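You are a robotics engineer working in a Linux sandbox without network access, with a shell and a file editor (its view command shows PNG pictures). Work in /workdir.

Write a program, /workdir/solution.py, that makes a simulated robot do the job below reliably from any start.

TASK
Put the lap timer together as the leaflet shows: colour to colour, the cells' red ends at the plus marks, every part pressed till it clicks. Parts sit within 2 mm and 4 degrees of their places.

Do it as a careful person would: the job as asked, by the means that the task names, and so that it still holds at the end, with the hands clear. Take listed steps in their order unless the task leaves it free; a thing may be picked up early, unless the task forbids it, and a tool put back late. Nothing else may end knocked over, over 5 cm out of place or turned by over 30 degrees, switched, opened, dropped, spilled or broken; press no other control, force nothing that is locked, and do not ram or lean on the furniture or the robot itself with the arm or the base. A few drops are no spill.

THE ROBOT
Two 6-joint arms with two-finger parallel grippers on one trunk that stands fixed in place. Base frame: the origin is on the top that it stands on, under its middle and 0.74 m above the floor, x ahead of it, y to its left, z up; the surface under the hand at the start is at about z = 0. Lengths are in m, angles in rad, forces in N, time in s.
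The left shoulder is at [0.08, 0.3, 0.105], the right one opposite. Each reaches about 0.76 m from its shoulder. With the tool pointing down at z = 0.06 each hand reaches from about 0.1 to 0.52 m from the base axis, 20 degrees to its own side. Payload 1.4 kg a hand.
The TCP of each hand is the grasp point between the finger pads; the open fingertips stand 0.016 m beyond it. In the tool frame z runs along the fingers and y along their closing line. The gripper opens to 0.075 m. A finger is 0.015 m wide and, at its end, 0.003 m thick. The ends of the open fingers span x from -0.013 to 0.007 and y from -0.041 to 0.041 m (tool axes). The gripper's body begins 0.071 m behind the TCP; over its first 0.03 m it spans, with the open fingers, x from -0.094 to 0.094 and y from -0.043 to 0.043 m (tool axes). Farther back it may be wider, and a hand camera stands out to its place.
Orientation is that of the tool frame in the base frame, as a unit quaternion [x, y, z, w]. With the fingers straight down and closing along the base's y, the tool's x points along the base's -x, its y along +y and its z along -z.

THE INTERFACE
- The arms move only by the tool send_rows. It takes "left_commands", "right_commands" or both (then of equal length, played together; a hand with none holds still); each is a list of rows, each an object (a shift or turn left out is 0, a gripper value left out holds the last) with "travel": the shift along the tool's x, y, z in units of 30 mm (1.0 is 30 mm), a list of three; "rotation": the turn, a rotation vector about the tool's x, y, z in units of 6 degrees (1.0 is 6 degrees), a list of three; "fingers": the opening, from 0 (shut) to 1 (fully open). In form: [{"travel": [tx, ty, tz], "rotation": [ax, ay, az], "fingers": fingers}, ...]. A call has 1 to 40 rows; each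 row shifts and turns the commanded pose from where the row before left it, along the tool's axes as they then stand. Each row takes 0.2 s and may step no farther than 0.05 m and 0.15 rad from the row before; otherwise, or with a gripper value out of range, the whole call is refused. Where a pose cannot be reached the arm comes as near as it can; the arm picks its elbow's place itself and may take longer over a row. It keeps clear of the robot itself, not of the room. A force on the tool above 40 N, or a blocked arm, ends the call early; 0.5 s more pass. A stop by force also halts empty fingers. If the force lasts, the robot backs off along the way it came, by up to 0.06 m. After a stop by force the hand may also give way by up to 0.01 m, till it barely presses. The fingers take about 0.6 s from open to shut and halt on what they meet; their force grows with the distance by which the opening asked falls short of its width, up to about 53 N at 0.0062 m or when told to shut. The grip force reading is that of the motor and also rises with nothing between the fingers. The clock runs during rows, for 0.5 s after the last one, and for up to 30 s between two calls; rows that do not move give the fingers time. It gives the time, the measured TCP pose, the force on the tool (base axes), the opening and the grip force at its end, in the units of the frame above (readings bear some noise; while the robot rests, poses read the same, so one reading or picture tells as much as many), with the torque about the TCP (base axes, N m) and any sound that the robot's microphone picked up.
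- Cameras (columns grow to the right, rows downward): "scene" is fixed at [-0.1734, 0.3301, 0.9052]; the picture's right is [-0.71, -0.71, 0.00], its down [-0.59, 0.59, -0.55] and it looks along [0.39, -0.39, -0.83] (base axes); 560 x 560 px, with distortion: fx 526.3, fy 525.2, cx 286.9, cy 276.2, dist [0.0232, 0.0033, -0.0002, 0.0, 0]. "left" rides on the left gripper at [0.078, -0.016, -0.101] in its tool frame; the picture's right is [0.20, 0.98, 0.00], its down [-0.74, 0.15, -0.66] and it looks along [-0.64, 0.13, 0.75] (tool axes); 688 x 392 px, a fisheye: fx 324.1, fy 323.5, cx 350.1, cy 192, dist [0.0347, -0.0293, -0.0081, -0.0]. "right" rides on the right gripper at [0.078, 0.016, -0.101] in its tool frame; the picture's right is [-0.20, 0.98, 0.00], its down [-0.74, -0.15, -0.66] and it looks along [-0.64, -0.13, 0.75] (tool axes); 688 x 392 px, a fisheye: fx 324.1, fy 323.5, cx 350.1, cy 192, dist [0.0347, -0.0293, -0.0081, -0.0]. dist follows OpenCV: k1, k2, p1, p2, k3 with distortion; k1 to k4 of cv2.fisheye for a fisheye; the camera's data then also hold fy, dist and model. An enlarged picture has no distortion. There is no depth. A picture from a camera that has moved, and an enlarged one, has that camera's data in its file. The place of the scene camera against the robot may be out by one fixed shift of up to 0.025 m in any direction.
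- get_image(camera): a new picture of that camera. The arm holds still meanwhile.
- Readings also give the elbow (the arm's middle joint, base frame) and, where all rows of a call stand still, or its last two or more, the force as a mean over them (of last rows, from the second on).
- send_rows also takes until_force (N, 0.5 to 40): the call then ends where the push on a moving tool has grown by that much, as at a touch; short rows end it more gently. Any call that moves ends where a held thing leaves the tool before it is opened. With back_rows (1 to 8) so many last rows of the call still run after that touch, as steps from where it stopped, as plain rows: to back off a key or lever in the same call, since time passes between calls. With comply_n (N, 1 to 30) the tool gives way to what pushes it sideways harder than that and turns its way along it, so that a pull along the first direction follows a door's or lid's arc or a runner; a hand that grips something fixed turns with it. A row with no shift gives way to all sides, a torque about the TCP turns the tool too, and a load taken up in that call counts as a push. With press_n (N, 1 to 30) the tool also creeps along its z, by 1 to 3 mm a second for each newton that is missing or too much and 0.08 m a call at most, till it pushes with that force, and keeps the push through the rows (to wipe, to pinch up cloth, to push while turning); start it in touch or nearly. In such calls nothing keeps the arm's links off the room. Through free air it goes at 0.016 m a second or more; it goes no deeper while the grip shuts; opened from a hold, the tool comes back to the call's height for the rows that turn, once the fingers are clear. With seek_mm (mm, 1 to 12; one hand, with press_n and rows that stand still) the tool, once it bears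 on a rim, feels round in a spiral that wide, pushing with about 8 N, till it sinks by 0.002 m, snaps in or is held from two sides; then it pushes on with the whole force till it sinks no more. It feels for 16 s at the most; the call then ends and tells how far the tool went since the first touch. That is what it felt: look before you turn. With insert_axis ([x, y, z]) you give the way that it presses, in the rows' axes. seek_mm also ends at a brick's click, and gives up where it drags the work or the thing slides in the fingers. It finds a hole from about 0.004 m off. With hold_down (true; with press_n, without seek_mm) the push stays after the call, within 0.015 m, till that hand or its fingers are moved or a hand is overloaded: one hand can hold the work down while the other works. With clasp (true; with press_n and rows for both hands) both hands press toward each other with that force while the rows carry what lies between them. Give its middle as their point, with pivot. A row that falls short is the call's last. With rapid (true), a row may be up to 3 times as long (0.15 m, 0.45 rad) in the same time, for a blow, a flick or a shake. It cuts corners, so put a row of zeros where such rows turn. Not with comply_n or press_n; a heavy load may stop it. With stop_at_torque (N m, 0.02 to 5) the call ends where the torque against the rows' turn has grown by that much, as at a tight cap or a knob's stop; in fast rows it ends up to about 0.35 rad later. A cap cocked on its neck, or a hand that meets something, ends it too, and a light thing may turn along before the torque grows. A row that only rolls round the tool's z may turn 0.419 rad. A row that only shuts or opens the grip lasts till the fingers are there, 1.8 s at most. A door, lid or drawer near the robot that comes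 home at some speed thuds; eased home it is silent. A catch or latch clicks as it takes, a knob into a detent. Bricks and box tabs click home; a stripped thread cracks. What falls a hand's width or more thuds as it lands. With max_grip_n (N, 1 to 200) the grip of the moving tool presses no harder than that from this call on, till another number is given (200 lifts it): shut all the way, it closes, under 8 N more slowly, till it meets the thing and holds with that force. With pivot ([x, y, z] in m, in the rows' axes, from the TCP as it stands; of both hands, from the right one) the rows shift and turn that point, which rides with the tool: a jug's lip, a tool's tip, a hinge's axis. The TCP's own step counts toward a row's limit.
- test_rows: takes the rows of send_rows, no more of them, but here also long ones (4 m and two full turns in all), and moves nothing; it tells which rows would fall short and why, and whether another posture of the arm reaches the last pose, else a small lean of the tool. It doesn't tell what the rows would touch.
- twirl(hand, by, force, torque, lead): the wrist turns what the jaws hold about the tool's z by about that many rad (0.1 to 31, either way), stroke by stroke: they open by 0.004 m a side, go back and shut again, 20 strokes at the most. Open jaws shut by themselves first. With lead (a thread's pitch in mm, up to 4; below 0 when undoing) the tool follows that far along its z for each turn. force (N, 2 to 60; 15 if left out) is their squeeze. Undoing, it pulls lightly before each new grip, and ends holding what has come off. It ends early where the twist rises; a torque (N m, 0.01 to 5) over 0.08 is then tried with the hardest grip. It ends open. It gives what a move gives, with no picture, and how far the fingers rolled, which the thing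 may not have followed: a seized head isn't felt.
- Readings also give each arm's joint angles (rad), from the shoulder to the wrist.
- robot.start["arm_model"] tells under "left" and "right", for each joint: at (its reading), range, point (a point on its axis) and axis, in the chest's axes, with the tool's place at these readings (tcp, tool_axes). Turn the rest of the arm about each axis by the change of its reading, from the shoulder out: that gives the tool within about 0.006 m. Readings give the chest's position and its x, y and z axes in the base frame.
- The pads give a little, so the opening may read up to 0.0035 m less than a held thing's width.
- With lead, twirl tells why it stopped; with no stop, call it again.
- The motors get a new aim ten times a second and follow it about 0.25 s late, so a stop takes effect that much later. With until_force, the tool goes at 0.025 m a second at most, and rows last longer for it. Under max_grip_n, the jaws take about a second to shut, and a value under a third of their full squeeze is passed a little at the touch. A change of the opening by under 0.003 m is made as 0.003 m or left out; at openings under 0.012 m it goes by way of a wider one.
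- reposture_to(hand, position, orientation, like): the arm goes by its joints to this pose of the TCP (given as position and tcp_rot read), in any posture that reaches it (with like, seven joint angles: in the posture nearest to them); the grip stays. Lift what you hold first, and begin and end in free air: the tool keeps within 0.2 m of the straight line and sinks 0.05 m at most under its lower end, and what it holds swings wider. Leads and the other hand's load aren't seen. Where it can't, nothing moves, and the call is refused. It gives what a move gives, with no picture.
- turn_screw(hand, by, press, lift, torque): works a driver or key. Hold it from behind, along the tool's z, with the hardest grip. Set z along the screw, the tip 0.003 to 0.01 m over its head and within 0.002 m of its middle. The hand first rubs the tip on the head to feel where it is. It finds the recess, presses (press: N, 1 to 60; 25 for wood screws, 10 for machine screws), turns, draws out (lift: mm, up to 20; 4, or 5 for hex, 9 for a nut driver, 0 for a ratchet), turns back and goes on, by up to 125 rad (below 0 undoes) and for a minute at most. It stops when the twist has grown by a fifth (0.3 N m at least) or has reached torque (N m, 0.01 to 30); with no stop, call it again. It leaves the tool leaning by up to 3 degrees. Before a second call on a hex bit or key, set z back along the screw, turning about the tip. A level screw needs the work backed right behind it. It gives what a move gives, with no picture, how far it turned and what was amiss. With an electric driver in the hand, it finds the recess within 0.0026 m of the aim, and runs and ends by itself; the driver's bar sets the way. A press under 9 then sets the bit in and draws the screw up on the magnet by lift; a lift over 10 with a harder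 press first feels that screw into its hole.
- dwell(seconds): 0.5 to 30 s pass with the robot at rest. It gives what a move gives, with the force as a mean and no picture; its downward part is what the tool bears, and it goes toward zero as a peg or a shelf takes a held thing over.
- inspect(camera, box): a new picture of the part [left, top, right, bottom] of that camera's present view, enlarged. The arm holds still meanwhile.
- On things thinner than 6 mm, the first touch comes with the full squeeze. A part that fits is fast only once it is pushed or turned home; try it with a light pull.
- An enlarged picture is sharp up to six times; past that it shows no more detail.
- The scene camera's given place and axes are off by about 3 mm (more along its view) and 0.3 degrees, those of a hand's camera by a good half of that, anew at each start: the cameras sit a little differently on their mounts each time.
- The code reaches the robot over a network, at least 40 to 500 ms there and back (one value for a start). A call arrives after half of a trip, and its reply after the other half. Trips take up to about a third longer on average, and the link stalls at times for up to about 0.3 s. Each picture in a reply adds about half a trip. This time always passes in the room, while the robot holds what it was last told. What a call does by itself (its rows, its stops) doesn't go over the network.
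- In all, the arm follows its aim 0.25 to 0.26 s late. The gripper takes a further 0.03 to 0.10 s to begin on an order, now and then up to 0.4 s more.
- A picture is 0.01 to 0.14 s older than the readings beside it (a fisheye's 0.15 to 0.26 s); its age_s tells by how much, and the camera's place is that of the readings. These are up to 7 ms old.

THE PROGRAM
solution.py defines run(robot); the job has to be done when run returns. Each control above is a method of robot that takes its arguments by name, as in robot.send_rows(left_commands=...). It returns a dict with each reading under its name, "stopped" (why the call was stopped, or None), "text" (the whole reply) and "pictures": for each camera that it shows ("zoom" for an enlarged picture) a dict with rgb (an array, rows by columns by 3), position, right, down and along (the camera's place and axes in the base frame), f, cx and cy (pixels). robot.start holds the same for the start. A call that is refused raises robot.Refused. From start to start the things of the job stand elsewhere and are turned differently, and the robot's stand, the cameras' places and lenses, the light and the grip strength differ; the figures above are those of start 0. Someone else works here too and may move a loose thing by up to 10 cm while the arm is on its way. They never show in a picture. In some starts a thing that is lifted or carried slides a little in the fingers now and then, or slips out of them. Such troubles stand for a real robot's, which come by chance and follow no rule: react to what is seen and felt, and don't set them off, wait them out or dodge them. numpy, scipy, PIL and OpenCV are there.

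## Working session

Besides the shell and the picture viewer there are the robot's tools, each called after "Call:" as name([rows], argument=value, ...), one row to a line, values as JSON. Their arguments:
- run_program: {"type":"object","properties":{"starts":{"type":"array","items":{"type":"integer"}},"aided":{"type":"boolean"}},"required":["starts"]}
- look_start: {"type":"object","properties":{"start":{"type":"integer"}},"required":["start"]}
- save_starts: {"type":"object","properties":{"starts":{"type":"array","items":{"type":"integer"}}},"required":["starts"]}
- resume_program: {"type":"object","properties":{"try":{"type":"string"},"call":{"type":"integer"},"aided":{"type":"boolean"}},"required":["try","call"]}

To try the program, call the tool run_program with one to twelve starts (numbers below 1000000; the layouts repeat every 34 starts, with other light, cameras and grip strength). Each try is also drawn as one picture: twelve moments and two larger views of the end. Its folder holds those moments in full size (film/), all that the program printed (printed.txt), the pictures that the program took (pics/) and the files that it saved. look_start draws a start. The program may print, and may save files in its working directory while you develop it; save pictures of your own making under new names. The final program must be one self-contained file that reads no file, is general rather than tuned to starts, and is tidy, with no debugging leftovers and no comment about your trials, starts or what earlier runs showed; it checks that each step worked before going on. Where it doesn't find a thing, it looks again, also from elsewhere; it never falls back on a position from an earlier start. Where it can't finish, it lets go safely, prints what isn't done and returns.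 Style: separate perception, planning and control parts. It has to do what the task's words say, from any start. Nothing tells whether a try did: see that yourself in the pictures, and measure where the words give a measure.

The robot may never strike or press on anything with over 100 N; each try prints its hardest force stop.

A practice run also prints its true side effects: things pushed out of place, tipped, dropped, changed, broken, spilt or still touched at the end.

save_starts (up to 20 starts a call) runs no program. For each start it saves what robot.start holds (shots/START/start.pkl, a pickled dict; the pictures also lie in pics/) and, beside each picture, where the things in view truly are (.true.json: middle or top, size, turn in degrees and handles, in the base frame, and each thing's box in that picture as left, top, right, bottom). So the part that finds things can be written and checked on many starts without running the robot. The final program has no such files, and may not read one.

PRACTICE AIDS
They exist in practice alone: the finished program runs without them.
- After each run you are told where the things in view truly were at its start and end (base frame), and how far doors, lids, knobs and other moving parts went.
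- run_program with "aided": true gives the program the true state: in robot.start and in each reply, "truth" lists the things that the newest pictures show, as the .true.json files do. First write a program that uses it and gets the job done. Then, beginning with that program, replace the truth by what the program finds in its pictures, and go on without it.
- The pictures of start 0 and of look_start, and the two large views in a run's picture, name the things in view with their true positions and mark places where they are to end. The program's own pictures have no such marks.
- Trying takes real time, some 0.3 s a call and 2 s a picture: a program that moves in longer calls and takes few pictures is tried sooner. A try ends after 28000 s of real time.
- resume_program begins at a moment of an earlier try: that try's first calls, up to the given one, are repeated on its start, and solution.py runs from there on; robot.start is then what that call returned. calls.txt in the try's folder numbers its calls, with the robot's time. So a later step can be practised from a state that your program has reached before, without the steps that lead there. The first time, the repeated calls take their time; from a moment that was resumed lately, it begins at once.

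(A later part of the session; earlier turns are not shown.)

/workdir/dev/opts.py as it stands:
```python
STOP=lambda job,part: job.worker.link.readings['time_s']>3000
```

```bash
cd /workdir && cat src/k_control.py && cat src/c_arms.py
```

```text
# ======================================================================================
# Control
# ======================================================================================

class Trouble(Exception):
    """A step did not go as planned."""


class NoWay(Trouble):
    """No way was found for a move, so it was not begun."""


SETBACKS = (Trouble, ValueError, cv2.error)  # the last two come of a fit or a plan that has no solution


class Link:
    """The robot's controls and its latest readings."""

    def __init__(self, robot):
        self.robot, self.readings = robot, robot.start
        self.catches = []  # what has been heard: 1 where a catch took, -1 where one came undone

    def call(self, control, **arguments):
        try:
            reply = getattr(self.robot, control)(**arguments)
        except self.robot.Refused as refusal:
            raise Trouble(f"{control} was refused: {refusal}") from refusal
        if "left_position" in reply:
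            self.readings = reply
        heard = " ".join(line for line in reply["text"].splitlines() if line.startswith("heard"))
        self.catches += [1] * (heard.count("snap") + heard.count("click")) + [-1] * heard.count("pop")
        return reply


class Arm:
    """One arm. Tool poses and joint angles are the true ones; `aim` is the commanded pose, as it would read."""

    ROW_SHIFT, ROW_TURN = 0.04, 0.125

    def __init__(self, link, rig, side):
        self.link, self.rig, self.side = link, rig, side
        self.aim, self.opening = self.reading(), FULL_OPENING

    @property
    def build(self):
        return self.rig.builds[self.side]

    def reading(self):
        return tool_reading(self.link.readings, self.side)

    def tool(self):
        return self.build.true_pose(self.reading())

    def joints(self):
        return self.build.joints(self.tool())

    def width(self):
        return self.link.readings[f"{self.side}_gripper_width"]

    def commands(self, aims, opening=None):
        poses = np.concatenate([[self.aim], aims])
        fingers = {} if opening is None else {"fingers": float(np.clip(opening / FULL_OPENING, 0, 1))}
        return {f"{self.side}_commands": [{"travel": (step[:3, 3] / 0.03).tolist(),
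                                           "rotation": (turn_vector(step) / (6 * DEG)).tolist(), **fingers}
                                          for step in inverse(poses[:-1]) @ poses[1:]]}

    def play(self, aims, opening=None, **options):
        """Command these poses, one a row. Tells why the arm stopped short of the last, or None."""
        if not np.isfinite(aims).all():
            raise Trouble("a pose is out of reach")
        for batch in np.array_split(aims, 1 + (len(aims) - 1) // 40):
            reply = self.link.call("send_rows", **self.commands(batch, opening), **options)
            self.opening = self.opening if opening is None else opening
            if reply["stopped"] or "out of reach" in reply["text"]:
                self.aim = self.reading()
                return reply["stopped"] or "a pose was out of reach"
            self.aim = batch[-1]
        return None

    def perform(self, aims):
        stopped = self.play(aims)
        if stopped:
            raise Trouble(f"the {self.side} arm was stopped: {stopped}")

    def paced(self, joints, speed):
        """Row by row poses along a list of postures, starting and ending gently."""
        poses = self.build.tool(joints)
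        shifts = np.linalg.norm(np.diff(poses[:, :3, 3], axis=0), axis=1)
        turns = Rotation.from_matrix((inverse(poses[:-1]) @ poses[1:])[:, :3, :3]).magnitude()
        effort = np.r_[0, np.cumsum(np.maximum(shifts / self.ROW_SHIFT, turns / self.ROW_TURN) + 1e-9)] / speed
        rows = np.arange(int(effort[-1]) + 4)
        steps = np.minimum(1, np.minimum(rows + 1, rows[::-1] + 0.6) / 3)
        marks = np.r_[np.cumsum(steps) / steps.sum(), 1] * effort[-1]
        return self.build.reading(self.build.tool(np.column_stack([np.interp(marks, effort, q) for q in joints.T])))

    def relax(self):
        """Reckon further rows from where the arm has come to rest."""
        if length(difference(self.aim, self.reading())[:3]) > 4 * MM:
            self.play([self.aim] * 2)
        self.aim = self.reading()

    def can_follow(self, joints):
        if not np.isfinite(joints).all():
            return False
        self.relax()
        sample = joints[np.unique(np.linspace(0, len(joints) - 1, 40).round().astype(int))]
        reply = self.link.call("test_rows", **self.commands(self.build.reading(self.build.tool(sample))))
        return "fall short" not in reply["text"]

    def follow(self, joints, speed):
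        if not np.isfinite(joints).all():
            raise Trouble("a pose is out of reach")
        self.perform(self.paced(joints, speed))

    def line_to(self, goal):
        start = self.build.true_pose(self.aim)
        return self.build.joints(np.array([between(start, goal, share) for share in np.linspace(0, 1, 12)]))

    def slide(self, goal, speed=0.5):
        """Go straight to a pose."""
        self.follow(self.line_to(goal), speed)

    def close_in(self, poses):
        """Go through these near poses one by one, each time allowing for how the arm trails."""
        for pose in poses:
            trail = difference(self.aim, self.reading())
            if length(trail[:3]) > 0.015 or length(trail[3:]) > 0.1:
                raise Trouble(f"the {self.side} arm does not follow")
            aim = nudged(self.build.reading(pose), trail)
            if not np.isfinite(aim).all():
                raise Trouble("a pose is out of reach")
            step = difference(aim, self.aim)
            rows = 2 + int(max(length(step[:3]) / 0.008, length(step[3:]) / 0.04))
            self.perform(np.array([between(self.aim, aim, share) for share in np.linspace(0, 1, rows + 1)[1:]]))

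    def sink(self, depth, force):
        """Go straight down by this much, or until the push has grown by the force."""
        tools = over(self.build.true_pose(self.aim), -spaced(0, max(depth, MM), 4 * MM)[1:])
        self.play(self.build.reading(tools), until_force=force)

    def feel_for_hole(self):
        """Bearing on a rim, feel round for the way down."""
        self.play([self.aim] * 2, press_n=12, seek_mm=4, insert_axis=(-self.tool()[2, :3]).tolist())
        self.aim = self.reading()

    def fingers(self, opening):
        self.play([self.aim], opening)
# ======================================================================================
# The robot's own build
# ======================================================================================

MIRROR = {"left": -1, "right": 1}
UPPER_ARM, FOREARM, WRIST, MOTOR, FOREARM_BEND, MOTOR_BEND = 0.264, 0.2522, 0.0739, 0.066, -0.2403, -1.74
SHOULDER, WRIST_TO_TCP = np.array([0.02, 0, 0.105]), np.array([0.044, 0, 0.1664])
LOWEST = np.array([-2.583, -1.536, 0.035, -1.536, 0.035, -2.059])
HIGHEST = np.array([3.019, 2.059, 3.054, 1.536, 3.107, 2.059])
RESTING = np.array([0, -0.85, 1.97, 1.1, np.pi / 2, 0])
FULL_OPENING = 0.075


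def foot_of(side):
    return np.array([0.06, -0.3 * MIRROR[side], 0])


def chain(side, joints):
    """In the axes of the arm's foot: shoulder, elbow, forearm's end, wrist and its motor, and the tool's pose."""
    q = np.moveaxis(joints, -1, 0)
    mirror, swing = MIRROR[side], spins(2, MIRROR[side] * q[0])
    slopes = np.stack([q[1], q[1] + q[2] + FOREARM_BEND, q[1] + q[2] + q[3], q[1] + q[2] + q[3] + MOTOR_BEND], -1)
    steps = np.stack([np.sin(slopes), 0 * slopes, np.cos(slopes)], -1) * [[UPPER_ARM], [FOREARM], [WRIST], [MOTOR]]
    knuckles = SHOULDER + np.concatenate([0 * steps[..., :1, :], np.cumsum(steps, -2)], -2)
    knuckles = knuckles @ np.swapaxes(swing[..., :3, :3], -1, -2)
    tool = swing @ spins(1, slopes[..., 2]) @ spins(0, mirror * (q[4] - np.pi / 2)) @ spins(2, mirror * q[5])
    tool[..., :3, 3] = knuckles[..., 3, :] + tool[..., :3, :3] @ WRIST_TO_TCP
    return knuckles, tool


def unchain(side, tools):
    """The joint angles for tool poses given in the axes of the arm's foot; NaN where out of reach."""
    wrist = carry(tools, -WRIST_TO_TCP)
    swing = np.arctan2(wrist[..., 1], wrist[..., 0])
    local = spins(2, -swing) @ tools
    slope = np.arctan2(local[..., 0, 2], local[..., 2, 2]) % (2 * np.pi)
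    out = np.hypot(wrist[..., 0], wrist[..., 1]) - SHOULDER[0] - WRIST * np.sin(slope)
    up = wrist[..., 2] - SHOULDER[2] - WRIST * np.cos(slope)
    cosine = (out ** 2 + up ** 2 - UPPER_ARM ** 2 - FOREARM ** 2) / (2 * UPPER_ARM * FOREARM)
    bend = np.where(np.abs(cosine) < 1, np.arccos(np.clip(cosine, -1, 1)), np.nan)
    lift = np.arctan2(out, up) - np.arctan2(FOREARM * np.sin(bend), UPPER_ARM + FOREARM * cosine)
    mirror, elbow = MIRROR[side], bend - FOREARM_BEND
    return np.stack([mirror * swing, lift, elbow, slope - lift - elbow,
                     np.pi / 2 - mirror * np.arcsin(np.clip(local[..., 1, 2], -1, 1)),
                     mirror * np.arctan2(local[..., 1, 0], local[..., 1, 1])], -1)


class Build:
    """An arm as it truly stands: the pose of its foot, and by how much its joints' readings are off."""

    def __init__(self, side, foot, offsets):
        self.side, self.foot, self.offsets = side, foot, offsets

    def joints(self, tools):
        return unchain(self.side, inverse(self.foot) @ tools)

    def tool(self, joints):
        return self.foot @ chain(self.side, joints)[1]

    def knuckles(self, joints):
        return carry(self.foot, chain(self.side, joints)[0])

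    def true_pose(self, reading):
        return self.tool(unchain(self.side, shift(-foot_of(self.side)) @ reading) + self.offsets)

    def reading(self, tools):
        return shift(foot_of(self.side)) @ chain(self.side, self.joints(tools) - self.offsets)[1]

    def slack(self, joints):
        """How far the joints are from the ends of their ranges, from a straight elbow and from a wrist
        right over the shoulder; negative when out of reach."""
        low, high = LOWEST + np.maximum(self.offsets, 0), HIGHEST + np.minimum(self.offsets, 0)
        room = np.minimum(joints - low, high - joints)
        room[..., 2] -= 0.3
        wrist = chain(self.side, joints * [0, 1, 1, 1, 1, 1])[0][..., 3, :]
        return np.nan_to_num(np.minimum(room.min(-1), 5 * (wrist[..., 0] - 0.045)), nan=-1.0)


@functools.cache
def gripper_shape(opening):
    """The fingers as their own camera sees them."""
    half = opening / MM / 2
    outline = [(7.3, 16.3, 3.3), (-3.3, 16.3, 3.3), (8.5, -8, 8.5), (-25, -8, 8.5)]
    root = [(8.5, -8, 8.5), (-25, -8, 8.5), (10, -56, 26), (-70, -56, 26)]
    solids = [Solid("any", [(x, side * (half + k * thick), z) for x, z, thick in piece for k in (0, 1)], traced=False)
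              for side in (-1, 1) for piece in (outline, root)]
    reach = max(43, half + 26)
    return Shape(solids + [block("any", (-96, 10), (-reach, reach), (-90, -54), traced=False)])


def bar(start, end, radius):
    """A shape and its pose that stand for a round bar between two points."""
    axis = end - start
    return (Shape([rod("any", radius / MM, (-radius / MM, (length(axis) + radius) / MM), traced=False)]),
            pose_of(frame_from(axis, X + 0.3 * Y), start))


def arm_bars(build, joints):
    """The arm's links and its hand as bars: start, end and radius."""
    shoulder, elbow, forearm_end, wrist, motor = build.knuckles(joints)
    hand = [((-44, 0, -166), (-44, 0, -90), 45), ((0, 0, -112), (92, 16 * MIRROR[build.side], -112), 22),
            ((-44, -35, -72), (-44, 35, -72), 58), ((-10, -40, -20), (-10, 40, -20), 38)]
    return ([(foot_of(build.side), shoulder, 0.046), (shoulder, elbow, 0.045), (elbow, forearm_end, 0.05),
             (forearm_end, wrist, 0.05), (wrist, motor, 0.038)]
            + [(*carry(build.tool(joints), np.array([a, b]) * MM), radius * MM) for a, b, radius in hand])


def stands(height):
    """The foot of the camera's post, and the plates of the arms as blocks of this height (mm)."""
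    plate = Shape([block("any", (-37, 37), (-104, 104), (0, height), traced=False)])
    socket = Shape([rod("any", 52, (0, 44), traced=False), rod("any", 37, (44, 82), traced=False)])
    return [(socket, np.eye(4))] + [(plate, shift(foot_of(side))) for side in MIRROR]


POST = [(0 * Z, 0.06 * Z, 0.036), (np.array([0.01, 0, 0.06]), np.array([-0.133, 0, 0.47]), 0.024)]
PLATES, STANDS = stands(4), stands(62)  # as they look, and the room over them that no hand may enter
```

```bash
cd /workdir && cat src/b_things.py && cat src/g_bench.py
```

```text
# ======================================================================================
# The things of the job (mm). The timer's axes: x along it from red to blue, y from the
# cells toward the receivers, z up.
# ======================================================================================

SOCKET_X = {"red": -72, "yellow": -24, "green": 24, "blue": 72}
HOLDER_X = (-62, 62)
PLATE, FLOOR, RIM, LID_HEIGHT = 13.0, 16.0, 22.3, 30.0
FAR_ROW, NEAR_ROW, PIN_ROW, SHAFT_ROW = 34, -34, 42, -40


def timer_base():
    def mark(colour, x, half_x, half_y):
        return block(colour, (x - half_x, x + half_x), (-54.2 - half_y, -54.2 + half_y), (FLOOR, FLOOR + 0.1))

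    solids = [block("black", (-105, 105), (-66, 66), (3, PLATE), bevel=2),
              block("board", (-101.4, 101.4), (-62.4, 62.4), (PLATE, FLOOR)),
              block("white", (-17.4, 17.4), (NEAR_ROW - 21.4, NEAR_ROW + 21.4), (FLOOR, RIM))]
    for colour, x in SOCKET_X.items():
        solids.append(block(colour, (x - 14.4, x + 14.4), (FAR_ROW - 20.4, FAR_ROW + 20.4), (FLOOR, RIM)))
    for x in HOLDER_X:
        solids += [mark("red", x + 26, 5.2, 1.3), mark("red", x + 26, 1.3, 5.2), mark("white", x - 26, 5.2, 1.3),
                   block("black", (x - 36, x + 36), (NEAR_ROW - 9.6, NEAR_ROW + 9.6), (FLOOR, FLOOR + 1))]
        for end in (-1, 1):
            solids.append(block("black", (x + 33 * end, x + 36 * end), (NEAR_ROW - 12.2, NEAR_ROW + 12.2),
                                (FLOOR, 30.8)))
            solids += [block("black", (x + 22 * end, x + 33 * end), (NEAR_ROW + 9.6 * k, NEAR_ROW + 12.2 * k),
                             (FLOOR, 26.9)) for k in (-1, 1)]
    return Shape(solids)


def leaflet_stand():
    def sheet(colour, half_width, low, high, front, back, **options):
        up, behind = np.array([0, 0.5, 0.866]), np.array([0, 0.866, -0.5])
        return Solid(colour, [(x, -96.5, 2) + s * up + t * behind for x in (-half_width, half_width)
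                              for s in (low, high) for t in (front, back)], **options)

    return Shape([sheet("white", 210, 0, 304, 0, 3), sheet("any", 204, 6, 298, -0.1, 0, traced=False),
                  block("grey", (-210, 210), (-94, 96.5), (0, 2), traced=False)])


BASE, LEAFLET = timer_base(), leaflet_stand()
BOARD_SPOTS = np.array(list(itertools.product(range(-90, 91, 30), range(-60, 61, 20), [RIM]))) * MM
PEG_BLOCK = Shape([block("wood", (-105, 105), (-20, 20), (0, 8), creases=True),
                   *(rod("wood", 3, (8, 22), (x, 0)) for x in SOCKET_X.values())])
CELL_REST = Shape([block("wood", (-40, 40), (-46, 46), (0, 4), creases=True),
                   *(rod("wood", 3, (4, 8), spot) for spot in itertools.product((-28, 28), (-37, -15, 15, 37)))])

PINCH = np.array([2, 0, 10]) * MM  # the point of the tool that is brought to a part's grip point
FINGERTIP = np.array([2, 0, 16.3]) * MM


class Grip:
    """The tool's pose in a part's axes, the width that it spans, and whether it may seat the part."""

    def __init__(self, pose, width, seats):
        self.pose, self.width, self.seats = pose, width, seats


def grips(closing, point, width, leans, seats=False, top=Z):
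    """Grips across one axis; they come from the part's top, leaning about that axis by these degrees."""
    found = []
    for lean, flip in itertools.product(leans, (1, -1)):
        along = turn(lean * DEG * closing) @ -top
        rotation = frame_from(along, np.cross(flip * closing, along))
        found.append(Grip(pose_of(rotation, np.array(point) * MM - rotation @ PINCH), width * MM, seats))
    return found


class Kind:
    """A sort of part: its shape, tell-tale colours, ways to lie (its upward axis) and grips.

    It may be set down in the first `placings` ways, and let go up to `topple` degrees short of them.
    It first meets the timer `entry` mm above its seat, and once it is `catch` mm above, a push brings it home;
    `button` is where it is pushed. `twins` are the poses, in its own axes, that it is easily mistaken for."""

    def __init__(self, name, solids, keys, ups, grips, entry, catch, button, placings=1, topple=0, round=False,
                 twins=()):
        self.name, self.shape, self.keys, self.grips = name, Shape(solids), keys, grips
        self.entry, self.catch, self.button = entry * MM, catch * MM, np.array(button) * MM
        self.placings, self.topple, self.round, self.twins = placings, topple, round, twins
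        self.rests = [self.lying(unit(up)) for up in ups]

    def lying(self, up):
        """The pose in which it rests on the table with this axis upward and its middle over the origin."""
        rotation = turn(turn_between(up, Z) if up[2] > -0.999 else np.pi * X)
        middle = rotation @ self.shape.middle
        return pose_of(rotation, (-middle[0], -middle[1], -(self.shape.points @ rotation[2]).min()))


ALL_ROUND, FROM_ABOVE, FROM_THE_SIDES = range(-170, 181, 10), range(-20, 21, 10), (-110, -90, -70, 70, 90, 110)


def receiver(colour):
    solids = [block(colour, (-11, 11), (-17, 17), (0, 22), bevel=1, creases=True),
              rod("brass", 3, (22, 42), (0, 8), bevel=2), rod("brass", 4, (22, 24), (0, 8), traced=False),
              block("any", (-7, 7), (-14, -1), (22, 22.1), traced=False)]
    return Kind(f"{colour} receiver", solids, [colour], [Z, X, -X, Y, -Y],
                grips(X, (0, 0, 17.5), 22, FROM_ABOVE, True) + grips(Y, (0, 0, 17.5), 34, FROM_ABOVE, True)
                + grips(Y, (0, 0, 11), 34, ALL_ROUND) + grips(X, (0, 0, 11), 22, ALL_ROUND)
                + grips(Z, (0, -9, 11), 22, FROM_THE_SIDES, top=Y),
                entry=RIM - FLOOR, catch=3, button=(0, -5, 22), placings=3, topple=24)


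def aerial(colour):
    paint = "pale green" if colour == "green" else colour
    solids = [rod("gloss", 6.9, (0, 15.8), bevel=0.3), rod(paint, 6.9, (15.8, 22)),
              rod("gloss", (6.9, 4.8), (22, 28.3)), rod("gloss", 4.8, (28.3, 48)), rod(paint, (4.8, 9), (48, 51.5)),
              rod(paint, 9, (51.5, 60)), rod(paint, 9, (60, 66), bevel=2.5)]
    return Kind(f"{colour} aerial", solids, [colour], [X + 0.04 * Z, Z, -Z],
                grips(Y, (0, 0, 57), 18, (0, 8, 16), True) + grips(Y, (0, 0, 57), 18, range(25, 71, 5))
                + grips(Y, (0, 0, 57), 18, range(80, 181, 10))
                + grips(Y, (0, 0, 14), 14, range(70, 131, 10)),
                entry=11, catch=5, button=(0, 0, 66), placings=2, round=True)


def lid():
    top = LID_HEIGHT
    solids = [block("grey", (-105, 105), (-66, 66), (0, top), bevel=1, creases=True),
              block("black", (-31.6, 31.6), (-6.6, 6.6), (top, 47.8), bevel=2),
              rod("any", 4, (top, top + 0.15), (0, SHAFT_ROW))]
    for colour, x in SOCKET_X.items():
        solids += [rod(colour, 12.75, (top, top + 0.05), (x, PIN_ROW)), rod("grey", 8, (top, top + 0.1), (x, PIN_ROW)),
                   rod("any", 4, (top, top + 0.15), (x, PIN_ROW))]
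    solids += [block("any", (x - 32, x + 32), (-58, -22), (top, top + 0.1), traced=False) for x in (-64, 64)]
    return Kind("lid", solids, [], [Z], grips(Y, (0, 0, 40), 13, range(-30, 31, 10), True), entry=20,
                catch=2.5, button=(0, 0, 47.8))


RECEIVERS = {colour: receiver(colour) for colour in SOCKET_X}
AERIALS = {colour: aerial(colour) for colour in SOCKET_X}
LID = lid()
CELL = Kind("cell", [rod("purple", 9.05, (-32.5, 21.2), bevel=0.8), rod("red", 9.05, (21.2, 32), bevel=0.8)],
            ["purple"], [X, Z, -Z],
            [grip for z in (0, -9, 9) for grip in grips(Y, (0, 0, z), 18, range(60, 121, 10), True)]
            + [grip for z in (-22, 22) for grip in grips(Y, (0, 0, z), 18, range(0, 181, 15))],
            entry=14, catch=8, button=(-9, 0, 0), topple=24, round=True)
PROCESSOR = Kind("processor",
                 [block("steel", (-13.7, 13.7), (-17.7, 17.7), (1.5, 19), bevel=0.9, creases=True),
                  block("slate", (-14, 14), (-18, 18), (0, 1.5), bevel=0.2),
                  rod("any", 3, (20.8, 39.5), (0, 6), bevel=1.5), rod("black", 3.9, (19, 20.8), (0, 6))],
                 ["grey", "navy"], [Z, X, -X, Y, -Y],
                 grips(X, (0, 0, 16.5), 28, FROM_ABOVE, True) + grips(Y, (0, 0, 16.5), 36, FROM_ABOVE, True)
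                 + grips(Y, (0, 0, 11), 36, ALL_ROUND) + grips(X, (0, 0, 11), 28, ALL_ROUND)
                 + grips(Z, (0, -11, 9.5), 19, FROM_THE_SIDES, top=Y),
                 entry=RIM - FLOOR, catch=3, button=(0, -5, 19), placings=3, topple=24,
                 twins=[spin_about(9.5 * MM * Z, np.pi * axis) for axis in (0 * X, X, Y, Z)])
KNOB = Kind("knob", [rod("orange", 11, (0, 15.8), bevel=1.2, creases=True),
                     rod("black", 3.4, (-0.1, 0), traced=False)],
            ["orange"], [Z, X, -Z], grips(Y, (0, 0, 10), 22, range(0, 31, 10), True)
            + grips(Y, (0, 0, 8), 22, range(40, 181, 10)),
            entry=10, catch=5, button=(0, 0, 15.8), placings=2, topple=24, round=True)
SMALL_KINDS = [CELL, KNOB, *RECEIVERS.values(), *AERIALS.values(), PROCESSOR]
GROUNDS = [PEG_BLOCK, CELL_REST, BASE, LID.shape]  # what a small part may lie on


class Part:
    """One part of the timer: its seat in the timer's axes, and what is known of its whereabouts."""

    def __init__(self, kind, x, y, z, rotation=np.eye(3)):
        self.kind, self.seat = kind, pose_of(rotation, np.array([x, y, z]) * MM)
        self.pose = None
        self.state = "loose"  # then "held", "placed" (on its seat but not yet home) and "seated"
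        self.troubles = self.takings = self.presses = 0


def leaflet_steps():
    """The leaflet's steps in their order; each is a list of parts."""
    deck = PLATE + LID_HEIGHT + 1
    return [[Part(RECEIVERS[colour], x, FAR_ROW, FLOOR) for colour, x in SOCKET_X.items()],
            [Part(CELL, x, NEAR_ROW, FLOOR + 10, turn(Y * np.pi / 2)) for x in HOLDER_X],
            [Part(PROCESSOR, 0, NEAR_ROW, FLOOR, turn(Z * np.pi))],
            [Part(LID, 0, 0, PLATE)],
            [Part(AERIALS[colour], x, PIN_ROW, deck + 3) for colour, x in SOCKET_X.items()],
            [Part(KNOB, 0, SHAFT_ROW, deck + 2)]]




# ======================================================================================
# What is known of the work table
# ======================================================================================

class Bench:
    """The table's corners, what has been seen of it, and the poses of the base, the parts and the other things."""

    SPOTS = level_grid(np.arange(-0.3, 1, 0.01), np.arange(-1, 1, 0.01), 0)

    def __init__(self):
        self.steps = leaflet_steps()
        self.parts = [part for step in self.steps for part in step]
        self.table = np.array([[-0.05, -0.42], [0.49, 0.42]])  # at first just the room that the hands start in
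        self.wood = np.zeros(self.SPOTS.shape[:2], bool)
        self.doubt = np.ones(self.SPOTS.shape[:2], np.float32)  # how likely a missing part is to lie there
        self.base = None
        self.fixtures = {}

    def things(self, *left_out):
        """Shapes and poses of all that stands on the table, but for the parts or shapes named."""
        things = [(part.kind.shape, part.pose) for part in self.parts
                  if part.pose is not None and part.state != "held" and part not in left_out]
        return things + [(shape, pose) for shape, pose in [(BASE, self.base), *self.fixtures.items()]
                         if pose is not None and shape not in left_out]

    def mounted(self):
        return [part for part in self.parts if part.state in ("placed", "seated")]

    def timer_face(self):
        """The shape that the timer is known by, the base or else the lid over it, and its pose in the timer."""
        return next(((LID.shape, part.seat) for part in self.mounted() if part.kind is LID), (BASE, np.eye(4)))

    def move_timer(self, pose):
        self.base = flat_pose(*pose[:2, 3], heading(pose[:3, 0]))
        for part in self.mounted():
            part.pose = self.base @ part.seat

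    def on_table(self, points, margin=0.0):
        return np.all((points[..., :2] > self.table[0] + margin) & (points[..., :2] < self.table[1] - margin), -1)

    def measure_table(self, view):
        """Widen the table to the wood that a view shows."""
        self.wood |= view.sample((view.mask("wood") > 0.5) & ~view.cover(view.blockers), view.project(self.SPOTS))
        solid = cv2.morphologyEx(self.wood.astype(np.uint8), cv2.MORPH_OPEN, np.ones((5, 5)))
        count, labels, boxes, _ = cv2.connectedComponentsWithStats(cv2.dilate(solid, np.ones((3, 3))))
        if count > 1:
            spots = self.SPOTS[(labels == 1 + boxes[1:, 4].argmax()) & (solid > 0), :2]
            for axis in (0, 1):
                lines, counts = np.unique(spots[:, axis], return_counts=True)
                ends = lines[counts >= min(12, counts.max())][[0, -1]] + (0.01, -0.01)
                self.table[:, axis] = np.sort([*self.table[:, axis], *ends])[[0, -1]]

    def note_seen(self, view):
        """Lower the doubt where a view shows the table sharply, and well away from whatever is in its way."""
        clear = ~view.cover(view.blockers + [entry for entry in self.fixtures.items() if entry[0] is LEAFLET],
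                            0.03 * view.f)
        pixels = view.project(self.SPOTS)
        self.doubt[view.sample(clear, pixels) & view.shows(pixels, 30) & (view.scale(self.SPOTS) > 1 / MM)] *= 0.15

    def suspect(self, point, radius, weight):
        self.doubt += weight * np.exp(-np.sum((self.SPOTS - point)[..., :2] ** 2, -1) / radius ** 2)

    def most_doubtful(self, tried):
        """The point of the table within reach around which a missing part is most likely to lie."""
        reach = np.min([np.linalg.norm(self.SPOTS - foot_of(side), axis=-1) for side in MIRROR], axis=0)
        doubt = self.doubt * (self.on_table(self.SPOTS, 0.02) & (reach < 0.62))
        doubt *= Terrain(self.things() + STANDS, self.table).height(self.SPOTS, 0) < 0.045
        gain = cv2.GaussianBlur(doubt, (0, 0), 6) * np.sqrt(doubt)
        for point in tried:
            gain *= 1 - 0.8 * np.exp(-np.sum((self.SPOTS - point) ** 2, -1) / 0.07 ** 2)
        return self.SPOTS.reshape(-1, 3)[gain.argmax()]

    def missing(self):
        return [part for part in self.parts if part.pose is None]
```

```bash
cd /workdir && cat dev/lg.sh; cat dev/snd.sh; cat src/xj.py 2>/dev/null | head -80; ls dev src
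```

```text
#!/bin/bash
# compact log: lg.sh run [from-call] [to-call]
awk -v a=${2:-0} -v b=${3:-99999} '{n=substr($1,2,length($1)-2)+0; if(n>=a&&n<=b) print}' /workdir/runs/$1/log.txt | grep -v -E "stops so far[^|]*\| stopped in row [0-9]+ \([a-z]+ hand\): FORCE|stops so far[^|]*$" | sed -e 's/stops so far[^|]*| //' -e 's/  */ /g' -e 's/\[ /[/g' -e 's/ \]/]/g' -e 's/; the commanded pose.*//' | cut -c1-${W:-170}
for d in /workdir/runs/$1_*; do echo $(basename $d) $(grep -h "heard" $d/log.txt | sed -E 's/^(\[[0-9]+\]).*heard:?/\1/; s/\|.*//' | tr '\n' ' '); grep -h "Trouble\|prod touch\|seek" $d/log.txt | tr -s ' ' | cut -c1-150; done
dev:
__pycache__
ad.py
aer.pkl
av.py
bshapes.py
c1.py
cal.pkl
ckl.py
ed.py
eng.py
f1.py
f2.py
f3.py
f4.py
f5.py
f6.py
f7.py
f8.py
g1.py
geo.py
l1.py
l2.py
l3.py
lay.py
lg.sh
lib0.py
opts.py
p1.py
p2.py
parts.pkl
pc.py
pd.py
prods.py
pshapes.py
pv.py
r1.py
rec.py
rm.py
s1.py
s2.py
s3.py
s4.py
s5.py
seek_test.py
sh.py
snd.sh
src_024
src_031
t1.py
t10.py
t2.py
t20.py
t21.py
t22.py
t23.py
t24.py
t25.py
t26.py
t3.py
t4.py
t5.py
t6.py
t7.py
t8.py
t9.py
t_self.py
t_self2.py
util.py
v8.py
w1.py
w2.py
x12.py
x13.py
x_common.py
xj.py
xs.py

src:
a_geometry.py
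b_things.py
c_arms.py
d_vision.py
e_finding.py
f_calibration.py
g_bench.py
h_space.py
i_routes.py
k_control.py
m_worker.py
n_survey.py
p_handling.py
z_job.py
```

```bash
cd /workdir && cat src/h_space.py && cat src/i_routes.py
```

```text
# ======================================================================================
# Planning: free space, paths through it, and places to look from
# ======================================================================================

def alike(tools, tool):
    """Whether poses of the tool are nearly the same as this one."""
    change = (tools - tool)[..., :3, :]
    return (np.linalg.norm(change[..., 3], axis=-1) < 0.015) & (np.linalg.norm(change[..., :3], axis=(-2, -1)) < 0.3)


def effort_between(start, end):
    return np.abs((end - start) * [2, 2, 1.5, 1, 1, 0.7]).max(-1)


def posture_line(corners):
    return np.vstack([np.linspace(a, b, int(effort_between(a, b) / 0.05) + 2) for a, b in zip(corners, corners[1:])])


@functools.cache
def finger_probes(width, opening):
    """Points of the tool on the fingers' ends, and in the room that they sweep in shutting to a width."""
    sections = (16, -3, 3), (9, -9, 4.6), (2, -16, 6.2), (-8, -25, 8.5), (-20, -35, 13)
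    return np.array([(x * MM, side * y, z * MM) for z, back, thick in sections for x in spaced(back, 7.5, 7)
                     for y in (width / 2, opening / 2 + thick * MM) for side in (-1, 1)])


@functools.cache
def body_probes(side, opening):
    """Points of the tool on the fingers' roots, the gripper's body and its camera."""
    half = opening / MM / 2
    reach = max(43, half + 26)
    points = [(x, k * y, -37) for x in spaced(-50, 9, 15) for y in (half, half + 18) for k in (-1, 1)]
    points += itertools.product(spaced(-96, 10, 16), spaced(-reach, reach, 16), [-55])
    points += itertools.product((-96, 10), spaced(-reach, reach, 30), (-72, -90))
    points += itertools.product((-95, -70), (-20, 0, 20), [-110])
    points += [(-44 + 30 * np.cos(a), 30 * np.sin(a), z) for a in evenly(8) for z in (-110, -140, -170, -200)]
    points += itertools.product(spaced(10, 70, 15), (-12, 12), [-107])
    points += itertools.product((73, 89, 105), 16 * MIRROR[side] + np.array([-16, 0, 16]), (-96, -128))
    return np.array(points) * MM


def hand_probes(side, opening, load=None):
    return np.vstack([body_probes(side, opening), finger_probes(opening, opening)] + ([] if load is None else [load]))


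@functools.cache
def hand_balls(side, opening):
    """Balls (middle and radius) that fill the hand."""
    half = opening / MM / 2
    pairs = (0, half - 5, 5, 12), (-15, half - 2, -25, 29), (-78, max(half, 20) + 2, -72, 31), (-5, half + 2, -72, 26)
    return MM * np.array([(x, k * y, z, radius) for x, y, z, radius in pairs for k in (-1, 1)]
                         + [(89, 16 * MIRROR[side], -112, 19), (45, 0, -112, 12), (-44, 0, -110, 42)])


@functools.cache
def shape_probes(shape):
    """Points all over the box that holds a shape."""
    low, high = shape.points.min(0), shape.points.max(0)
    return np.array(list(itertools.product(*(spaced(a, b, 0.02) for a, b in zip(low, high)))))


class Terrain:
    """The height of all that stands on the table, as maps in which it is widened by several margins (mm).

    Walls rise from the table's far and right edges."""

    CELL, CORNER, CELLS, MARGINS = 2 * MM, np.array([-0.5, -1.1]), np.array([750, 1100]), (0, 4, 8, 20, 50)

    def __init__(self, things, table):
        self.table, heights = table, np.full(self.CELLS, 2, np.float32)
        (_, right), (far, _) = self.cells(table)
        heights[:far, right:] = 0
        for shape, pose in things:
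            for solid in shape.solids:
                self.stamp(heights, solid, pose)
        self.maps = {0: heights}
        for step in range(1, self.MARGINS[-1] // 2 + 1):
            heights = cv2.dilate(heights, cv2.getStructuringElement(step % 2, (3, 3)))
            if 2 * step in self.MARGINS:
                self.maps[2 * step] = heights

    def cells(self, points):
        return np.clip(((points[..., :2] - self.CORNER) / self.CELL + 0.5).astype(np.int32), 0, self.CELLS - 1)

    def stamp(self, heights, solid, pose):
        points = carry(pose, solid.points)
        (i0, j0), (i1, j1) = self.cells(points.min(0) - self.CELL), self.cells(points.max(0) + self.CELL)
        spots = np.stack(np.mgrid[i0:i1 + 1, j0:j1 + 1], -1) * self.CELL + self.CORNER - pose[:2, 3]
        normals = solid.planes[:, :3] @ pose[:3, :3].T
        rise = np.where(np.abs(normals[:, 2]) < 1e-4, 1e-4, normals[:, 2])
        levels = (MM * np.hypot(*normals[:, :2].T) - solid.planes[:, 3] - spots @ normals[:, :2].T) / rise + pose[2, 3]
        top, bottom = levels[..., rise > 0].min(-1), levels[..., rise < 0].max(-1)
        window = heights[i0:i1 + 1, j0:j1 + 1]
        np.maximum(window, np.where(top > bottom, np.minimum(top, points[:, 2].max()), 0), out=window)

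    def height(self, points, margin):
        cells = self.cells(points)
        return self.maps[margin][cells[..., 0], cells[..., 1]]

    def gap(self, points, margin):
        """For each set of points, the least height of one of them over what lies within the margin of it."""
        return (points[..., 2] - self.height(points, margin)).min(-1)

    def wall_gap(self, points):
        return np.minimum(self.table[1, 0] - points[..., 0], points[..., 1] - self.table[0, 1]).min(-1)

    def fall_risk(self, points):
        """For each set of points, how bad a fall from there would be: from high, onto things, or off the table."""
        middle = points.mean(-2)
        inside = np.minimum(middle[..., :2] - self.table[0], self.table[1] - middle[..., :2]).min(-1)
        return (points[..., 2].min(-1) / 0.04 + 2 * (self.height(middle, 20) > 0.01)
                + np.maximum(0.16 - inside, 0) / 0.02)


class Space:
    """The room that one arm has, among the things on the table and the robot's other parts."""

    def __init__(self, build, terrain, bars, barred):
        """The bars stand for the robot's other parts; `barred` are tool poses that have proved out of reach."""
        self.build, self.terrain, self.side, self.barred = build, terrain, build.side, barred
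        self.bars = [np.array(column) for column in zip(*bars)]

    def arm_gap(self, joints, tools, opening, load=None):
        """How far the links are from the things, and the links, the hand and its load from the robot itself."""
        shoulder, elbow, forearm_end, wrist, motor = np.moveaxis(self.build.knuckles(joints), -2, 0)
        links = np.stack([*np.linspace(elbow, forearm_end, 4), wrist, motor], 1)
        girths = np.array([0.045, 0.04, 0.04, 0.05, 0.045, 0.038])
        balls = hand_balls(self.side, opening)
        if load is not None:
            balls = np.vstack([balls, np.column_stack([load, np.full(len(load), 0.012)])])
        hand, radii = carry(tools, balls[:, :3]), balls[:, 3]
        starts, ends, thickness = self.bars
        others = gaps_to_segment(np.hstack([links, hand])[:, :, None], starts, ends) - thickness
        column = gaps_to_segment(hand, foot_of(self.side), shoulder[:, None]) - 0.046
        upper_arm = gaps_to_segment(hand, shoulder[:, None], elbow[:, None]) - 0.042
        forearm = gaps_to_segment(hand, elbow[:, None], forearm_end[:, None]) - 0.035
        return np.minimum.reduce([self.terrain.gap(links, 50) - 0.045, self.terrain.wall_gap(links) - 0.06,
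                                  (others.min(2) - np.r_[girths, radii]).min(1),
                                  (np.minimum.reduce([column, upper_arm, forearm]) - radii).min(1)])

    def stance_costs(self, tools, opening, load=None):
        """What it costs to hold each of these tool poses, the fingers' ends aside; infinite where it can't be."""
        joints = self.build.joints(tools)
        slack, costs = self.build.slack(joints), np.full(len(tools), np.inf)
        for tool in self.barred:
            slack[alike(tools, tool)] = 0
        chosen = np.flatnonzero(slack > 0.04)
        body = carry(tools[chosen], body_probes(self.side, opening))
        fits = self.terrain.gap(body, 8) > 4 * MM
        chosen, body = chosen[fits], body[fits]
        gap = self.arm_gap(joints[chosen], tools[chosen], opening, load)
        cramped = (np.clip(1 - self.terrain.gap(body, 20) / 0.015, 0, 1) + np.clip(1 - gap / 0.02, 0, 1)
                   + np.clip(1 - slack[chosen] / 0.2, 0, 1))
        costs[chosen] = np.where(gap > 0, 0.4 * cramped, np.inf)
        return costs

    def is_clear(self, tools, opening, load=None):
        return self.terrain.gap(carry(tools, hand_probes(self.side, opening, load)), 8) > 8 * MM

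    def clear_above(self, tool, height, opening, load=None):
        """The lowest pose, at least this high over a tool pose, in which the hand and its load are well clear."""
        tools = over(tool, height + spaced(0, 0.08, 0.004))
        clear = self.is_clear(tools, opening, load) & np.isfinite(self.stance_costs(tools, opening, load))
        return tools[clear.argmax()] if clear.any() else None

    def paths(self, start, goal, opening, load=None):
        """Free ways between two postures as lists of postures, the best first. The load is a set of tool points."""
        lift, probes = np.eye(6)[1], hand_probes(self.side, opening, load)
        simple = [(start - a * lift, goal - b * lift) for a, b in itertools.product((0, 0.12, 0.3, 0.6), repeat=2)]
        random = np.random.default_rng(0).normal(size=(120, 2, 6)) * 0.3 + [0, -0.4, 0, 0, 0, 0]
        families = [(posture_line([start, *detour, goal]) for detour in detours)
                    for detours in (simple, [start, goal] + random, (start + goal) / 2 + 1.5 * random)]
        if load is not None:
            families[0] = itertools.chain(families[0], self.low_ways(start, goal, probes))
        for family in families:
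            found = [(self.passage_cost(joints, probes, opening, load), joints) for joints in family]
            yield from (joints for cost, joints in sorted(found, key=lambda entry: entry[0])[:3] if np.isfinite(cost))

    def low_ways(self, start, goal, probes):
        """Ways that bend to one side or the other and rise only over what lies in their path."""
        first, last = self.build.tool(np.array([start, goal]))
        span = (last - first)[:3, 3]
        for bend in (0, -0.05, 0.05, -0.1, 0.1, -0.17, 0.17):
            count = 3 + int(max((length(span) + 2 * abs(bend)) / 0.012, effort_between(start, goal) / 0.05))
            shares = np.linspace(0, 1, count)[:, None]
            tools = self.build.tool(start + shares * (goal - start))
            tools[:, :3, 3] = first[:3, 3] + shares * span + bend * np.sin(np.pi * shares) * unit(np.cross(Z, span))
            needs = np.clip(0.016 - self.terrain.gap(carry(tools, probes), 20), 0, 0.2)
            tools[:, 2, 3] += (needs - 0.005 * count * np.abs(shares - shares.T)).max(1)
            yield np.vstack([start, self.build.joints(tools), goal])

    def passage_cost(self, joints, probes, opening, load):
        """A price on a way's length and risks; no posture may be worse off than the ends are, nor touch anything."""
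        if self.build.slack(joints).min() < min(self.build.slack(joints[[0, -1]]).min(), 0.02):
            return np.inf
        tools = self.build.tool(joints)
        points = carry(tools, probes)
        for gap, least in ((self.terrain.gap(points, 8), 5 * MM), (self.arm_gap(joints, tools, opening, load), 0)):
            if gap.min() < min(gap[0] - MM, gap[-1] - MM, least):
                return np.inf
        steps, wide = effort_between(joints[:-1], joints[1:]), self.terrain.gap(points, 20)
        if load is None:
            price, wide = steps.sum(), np.minimum(wide, points[..., 2].min(1) - 0.04) - 0.01
        else:
            price = steps @ (1 + self.terrain.fall_risk(carry(tools[1:], load)))
        return price + 0.4 * np.sum(np.clip(0.6 - wide / 0.025, 0, 1) ** 2 + np.clip(1 - gap / 0.015, 0, 1) ** 2)

    def viewpoints(self, mount, target, distance, screens):
        """Postures that show a point from about this distance, with the lines of sight and the costs."""
        tilts = [0 * X] + [tilt * DEG * turn(a * Z) @ X for tilt in (14, 28, 42, 56) for a in evenly(12)]
        rolls = spin(np.pi * X) @ spins(2, evenly(18))
        frames = np.concatenate([spin(tilt) @ rolls for tilt in tilts])
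        stretches = np.repeat((0.8, 1, 1.3, 1.8), len(frames))
        frames = np.tile(frames, (4, 1, 1))
        sights = frames[:, :3, 2].copy()
        frames[:, :3, 3] = target - sights * (distance * stretches)[:, None]
        tools = frames @ spins(0, -18 * DEG) @ inverse(mount)
        costs = self.stance_costs(tools, FULL_OPENING) + 3 * np.abs(np.log(stretches)) + 5 * (1 + sights[:, 2])
        chosen = np.flatnonzero(np.isfinite(costs))
        hand = carry(tools[chosen], hand_probes(self.side, FULL_OPENING))
        chosen = chosen[(self.terrain.gap(hand, 20) > 0.01) & (hand[..., 2].min(1) > 0.06)]
        for shape, pose in screens:
            depth, _ = shape.cast(carry(inverse(pose), target + 0.01 * Z), -sights[chosen] @ pose[:3, :3])
            chosen = chosen[depth > distance * stretches[chosen]]
        return self.build.joints(tools[chosen]), sights[chosen], costs[chosen]


# ======================================================================================
# Planning: which arm and grip take a part to its seat, and where it is set down on the way
# ======================================================================================

HOVER = 0.05


def turnings(kind, pose):
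    """The poses, all alike to look at, in which a part's grips are worth trying."""
    if not kind.round:
        return pose[None]
    return pose @ spins(2, evenly(24) if abs(pose[2, 2]) > 0.9 else [heading(pose[2, :2])])


def hold_costs(space, tools, widths):
    """What it costs to take or leave a thing with these tool poses, and how wide the fingers may open there."""
    costs, openings = np.full(len(tools), np.inf), widths + 0.005
    chosen = np.flatnonzero((tools[:, 2, 2] < -0.3) & (np.abs(tools[:, 2, 1]) < 0.35))
    chosen = chosen[space.build.slack(space.build.joints(raised(tools[chosen], HOVER))) > 0.04]
    for width in np.unique(widths[chosen]):
        for batch in np.array_split(chosen[widths[chosen] == width], 1 + len(chosen) // 3000):
            price = np.full(len(batch), np.inf)
            for play, margin, toll in ((0.005, 0, 2.0), (0.008, 0, 1.4), (0.005, 4, 0.7), (0.014, 4, 0)):
                clear = space.terrain.gap(carry(tools[batch], finger_probes(width, width + play)), margin) > -0.5 * MM
                price[clear], openings[batch[clear]] = toll, width + play
            batch, price = batch[np.isfinite(price)], price[np.isfinite(price)]
            costs[batch] = price + space.stance_costs(tools[batch], width + 0.01) + 2 * (1 + tools[batch, 2, 2])
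            batch = batch[np.isfinite(costs[batch])]
            above = raised(tools[batch], HOVER)
            costs[batch[space.arm_gap(space.build.joints(above), above, width + 0.01) < 0]] = np.inf
    return costs, openings


def free_spots(terrain, bench, radius, near, count=16):
    """Open places of the table within reach, well apart, the first of them close to a point.

    Every third is one that both arms reach, as long as there are such."""
    spots = Bench.SPOTS
    free = bench.on_table(spots, 0.08) & (terrain.height(spots, 8) < MM)
    room = np.minimum(0.01 * cv2.distanceTransform(free.astype(np.uint8), cv2.DIST_L2, 5), radius + 0.05)
    reach = np.array([np.linalg.norm(spots - foot_of(side), axis=-1) for side in MIRROR])
    shared = (reach < 0.48).all(0)
    merit = np.where((room > min(radius, 0.06) + 0.015) & ((reach > 0.15) & (reach < 0.55)).any(0),
                     room + 0.01 * shared - 0.15 * np.linalg.norm(spots - near, axis=-1), -np.inf)
    chosen = []
    while len(chosen) < count and np.isfinite(merit.max()):
        chosen.append(spots.reshape(-1, 3)[np.argmax(merit + shared * (len(chosen) % 3 == 2))])
        merit[np.linalg.norm(spots - chosen[-1], axis=-1) < 0.04 + 0.005 * len(chosen)] = -np.inf
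    return np.reshape(chosen, (-1, 3))


class Move:
    """An arm, the pose of its tool, the pose of the part there, and the fingers' width and opening."""

    def __init__(self, side, tool, pose, width, opening, cost):
        self.side, self.tool, self.pose, self.width, self.opening, self.cost = side, tool, pose, width, opening, cost

    def resembles(self, other):
        return self.side == other.side and alike(self.tool, other.tool)


def end_first(tool, cell):
    """Poses of the tool that dip one end of a cell into its holder and draw it up to the wall there,
    so that the other end clears its own wall. Both poses given are those at the seat."""
    along = cell[:3, 2] * (1 if cell[:3, 2] @ tool[:3, 2] >= 0 else -1)
    steps = (-3, 23, 6), (-3, 19, 6), (-3, 16, 6), (-3, 14, 6), (1.5, 14, 6), (2, 13, 6), (2, 9, 6), (0.5, 6, 0)
    return [shift((ahead * along + height * Z) * MM) @ spin_about(cell[:3, 3], tilt * DEG * np.cross(Z, along)) @ tool
            for ahead, height, tilt in steps]


class Route:
    """The costs of all ways to bring one part to its seat, for each arm and grip that may hold it.

    Without a seat, the goal is just to put the part out of the way. The more trouble the part has given,
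    the more chance has a say in the choice, so that what failed isn't simply tried again."""

    REGRIP = 2.5

    def __init__(self, spaces, bench, part, seat):
        self.spaces, self.bench, self.kind, self.seat = spaces, bench, part.kind, seat
        self.origin, self.attempts = part.pose[:3, 3], part.troubles + max(part.takings - 3, 0)
        self.whim = min(0.5 * self.attempts, 2.5)
        self.poses = np.array([grip.pose for grip in self.kind.grips])
        self.widths = np.array([grip.width for grip in self.kind.grips])
        self.seating = np.array([grip.seats for grip in self.kind.grips])
        self.to_go = np.full((len(spaces), len(self.poses)), np.inf)
        if seat is not None:
            self.to_go[:, self.seating] = self.seat_costs(self.poses[self.seating], self.widths[self.seating])[0].min(1)
        self.places = self.stop_costs = self.stop_openings = self.detours = self.worth = None
        self.depth = 0

    def chance(self, shape):
        return self.whim * np.random.default_rng(self.attempts).random(shape)

    def costs(self, poses, grips, widths):
        """Costs and openings for each arm, pose of the part and grip, and the tool's poses."""
        tools = poses[:, None] @ grips
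        found = [hold_costs(space, tools.reshape(-1, 4, 4), np.tile(widths, len(poses))) for space in self.spaces]
        return (*np.reshape(np.swapaxes(found, 0, 1), (2, len(found), len(poses), len(grips))), tools)

    def seat_costs(self, grips, widths):
        """As costs, at the seat; there the camera should look down on the work, and the joints have play to spare."""
        costs, openings, tools = self.costs(turnings(self.kind, self.seat), grips, widths)
        wanted = (tools, 0.25 if self.kind is CELL else 0.12), (raised(tools, HOVER + 0.006), 0.1)
        play = [np.min([space.build.slack(space.build.joints(poses.reshape(-1, 4, 4))) / slack
                        for poses, slack in wanted], axis=0) for space in self.spaces]
        costs += 4 * np.clip(1 - np.reshape(play, costs.shape), 0, 1)
        return costs + 6 * np.clip(-tools[..., 2, 0] - 0.2, 0, 1), openings, tools

    def survey_places(self):
        kind, terrain = self.kind, self.spaces[0].terrain
        spots = free_spots(terrain, self.bench, kind.shape.radius, self.origin)
        if self.seat is None:
            spots = spots[np.linalg.norm(spots - self.origin, axis=1) > 0.1]
        places = np.reshape([flat_pose(x, y, angle) @ rest for x, y, _ in spots for angle in evenly(12)
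                             for rest in kind.rests[:kind.placings]], (-1, 4, 4))
        self.places = places[terrain.height(carry(places, shape_probes(kind.shape)), 20).max(1, initial=0) < MM]
        self.stop_costs, self.stop_openings, _ = self.costs(self.places, self.poses, self.widths)
        spots = self.places[:, :3, 3]
        self.detours = (4 * np.linalg.norm(spots - self.origin, axis=1) + 0.5 * terrain.fall_risk(spots[:, None])
                        + 2 * np.linalg.norm(spots - self.bench.base[:3, 3], axis=1) - 0.8
                        + self.chance(len(spots)))

    def departures(self, grip):
        """By how many degrees a grip differs from each known one; infinite where that holds the part elsewhere."""
        change = inverse(self.poses) @ grip
        near = np.linalg.norm(carry(change, PINCH) - PINCH, axis=1) < 0.009
        return np.where(near, Rotation.from_matrix(change[:, :3, :3]).magnitude() / DEG, np.inf)

    def tipping(self, grip, leniency=1.0):
        """The toll for letting a part go that is held with this grip, with the tool posed as for each known grip."""
        angles = self.departures(grip)
        return np.where(angles < leniency * self.kind.topple + 0.1, (angles / 22) ** 2, np.inf)

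    def deepen(self):
        """Allow for setting the part down once more."""
        if self.places is None:
            self.survey_places()
        onward = 0 if self.seat is None else (self.stop_costs + self.to_go[:, None]).min((0, 2))
        self.worth = self.REGRIP + self.detours + onward
        leaving = (self.stop_costs + self.worth[:, None]).min(1, initial=np.inf)
        tolls = np.array([self.tipping(grip) for grip in self.poses])
        self.to_go = np.minimum(self.to_go, (leaving[:, None] + tolls).min(2))
        self.depth += 1

    def choices(self, pose):
        """How many ways there are to take the part from a pose."""
        return np.isfinite(self.costs(turnings(self.kind, pose), self.poses, self.widths)[0]).sum()

    def takings(self, pose, begun=None):
        """Ways to take the part from a pose, the best first; those like a move already begun are preferred."""
        poses = turnings(self.kind, pose)
        costs, openings, tools = self.costs(poses, self.poses, self.widths)
        while np.isfinite(costs).any() and self.depth < 3 and (
                (costs + self.to_go[:, None]).min() > self.REGRIP * (self.depth + 1) + 1):
            self.deepen()
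        costs += self.to_go[:, None] + self.chance(costs.shape)
        if begun:
            changes = np.linalg.norm(tools - begun.tool, axis=(2, 3))
            costs += [1.5 * (np.minimum(changes, 1) if space.side == begun.side else 1 + 0 * changes)
                      for space in self.spaces]
        return [Move(self.spaces[a].side, tools[p, g], poses[p], self.widths[g], openings[a, p, g], costs[a, p, g])
                for a, p, g in cheapest(costs)] or self.askew_takings(pose, begun)

    def askew_takings(self, pose, begun):
        """Ways to take the part with the hand turned off a proper grip, so that the fingers turn it as they shut."""
        poses = turnings(self.kind, pose)
        proper = (poses[:, None] @ self.poses).reshape(-1, 4, 4)
        chosen = np.flatnonzero((proper[:, 2, 2] < -0.6) & (np.abs(proper[:, 2, 1]) < 0.2))
        moves = []
        for angle in np.array([-16, 16, -32, 32, -48, 48][:6 if self.kind.round else 4]) * DEG:
            turns = np.reshape([spin_about(carry(proper[i], PINCH), angle * Z) for i in chosen], (-1, 4, 4))
            widths = self.widths[chosen % len(self.poses)]
            spans = (widths / np.cos(angle) + 0.02 * abs(np.tan(angle))).round(3)
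            for space in self.spaces:
                costs, openings = hold_costs(space, turns @ proper[chosen], spans)
                costs = np.where(openings <= FULL_OPENING, costs + 2 * abs(angle) + self.chance(len(costs)), np.inf)
                moves += [Move(space.side, turns[i] @ proper[chosen[i]], turns[i] @ poses[chosen[i] // len(self.poses)],
                               widths[i], openings[i], costs[i]) for i, in cheapest(costs)]
        return sorted(moves, key=lambda move: move.cost - 1.5 * bool(begun and move.resembles(begun)))

    def seatings(self, side, grip, width):
        """Ways to seat the part while it is held like this, the best first."""
        if self.seat is None or self.departures(grip)[self.seating].min() > max(self.kind.topple, 6):
            return []
        costs, openings, tools = self.seat_costs(grip[None], np.array([width]))
        arm = list(MIRROR).index(side)
        return [Move(side, tools[p, 0], tools[p, 0] @ inverse(grip), width, openings[arm, p, 0], costs[arm, p, 0])
                for p, _ in cheapest(costs[arm])]

    def near_misses(self, side, grip, width):
        """The tool's poses at the seat for the known grips that this one is all but the same as."""
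        return [move.tool for known in self.poses[self.departures(grip) < 3]
                for move in self.seatings(side, known, width)]

    def leavings(self, side, grip, width):
        """Ways to set the part down on the table while it is held like this, the best first."""
        if self.depth == 0:
            self.deepen()
        arm, grips = list(MIRROR).index(side), np.concatenate([self.poses, [grip]])
        own_tools = raised(self.places @ grip, 3 * MM)
        own_costs, own_openings = hold_costs(self.spaces[arm], own_tools, np.full(len(own_tools), width))
        costs = np.column_stack([self.stop_costs[arm] + self.tipping(grip, 1.3), own_costs])
        openings = np.column_stack([self.stop_openings[arm], own_openings])
        while self.depth < 3 and not np.isfinite(costs + self.worth[:, None]).any():
            self.deepen()
        costs, moves = costs + np.minimum(self.worth, 50)[:, None], []
        for p, g in cheapest(costs):
            tool = self.places[p] @ grips[g]
            tool = raised(tool, -carry(tool @ inverse(grip), self.kind.shape.points)[:, 2].min())
            moves.append(Move(side, tool, self.places[p], width, openings[p, g], costs[p, g]))
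        return moves


def cheapest(costs, count=40):
    """The indices of the least finite costs."""
    order = np.argsort(costs, axis=None)[:count]
    return [np.unravel_index(i, costs.shape) for i in order if np.isfinite(costs.flat[i])]
```

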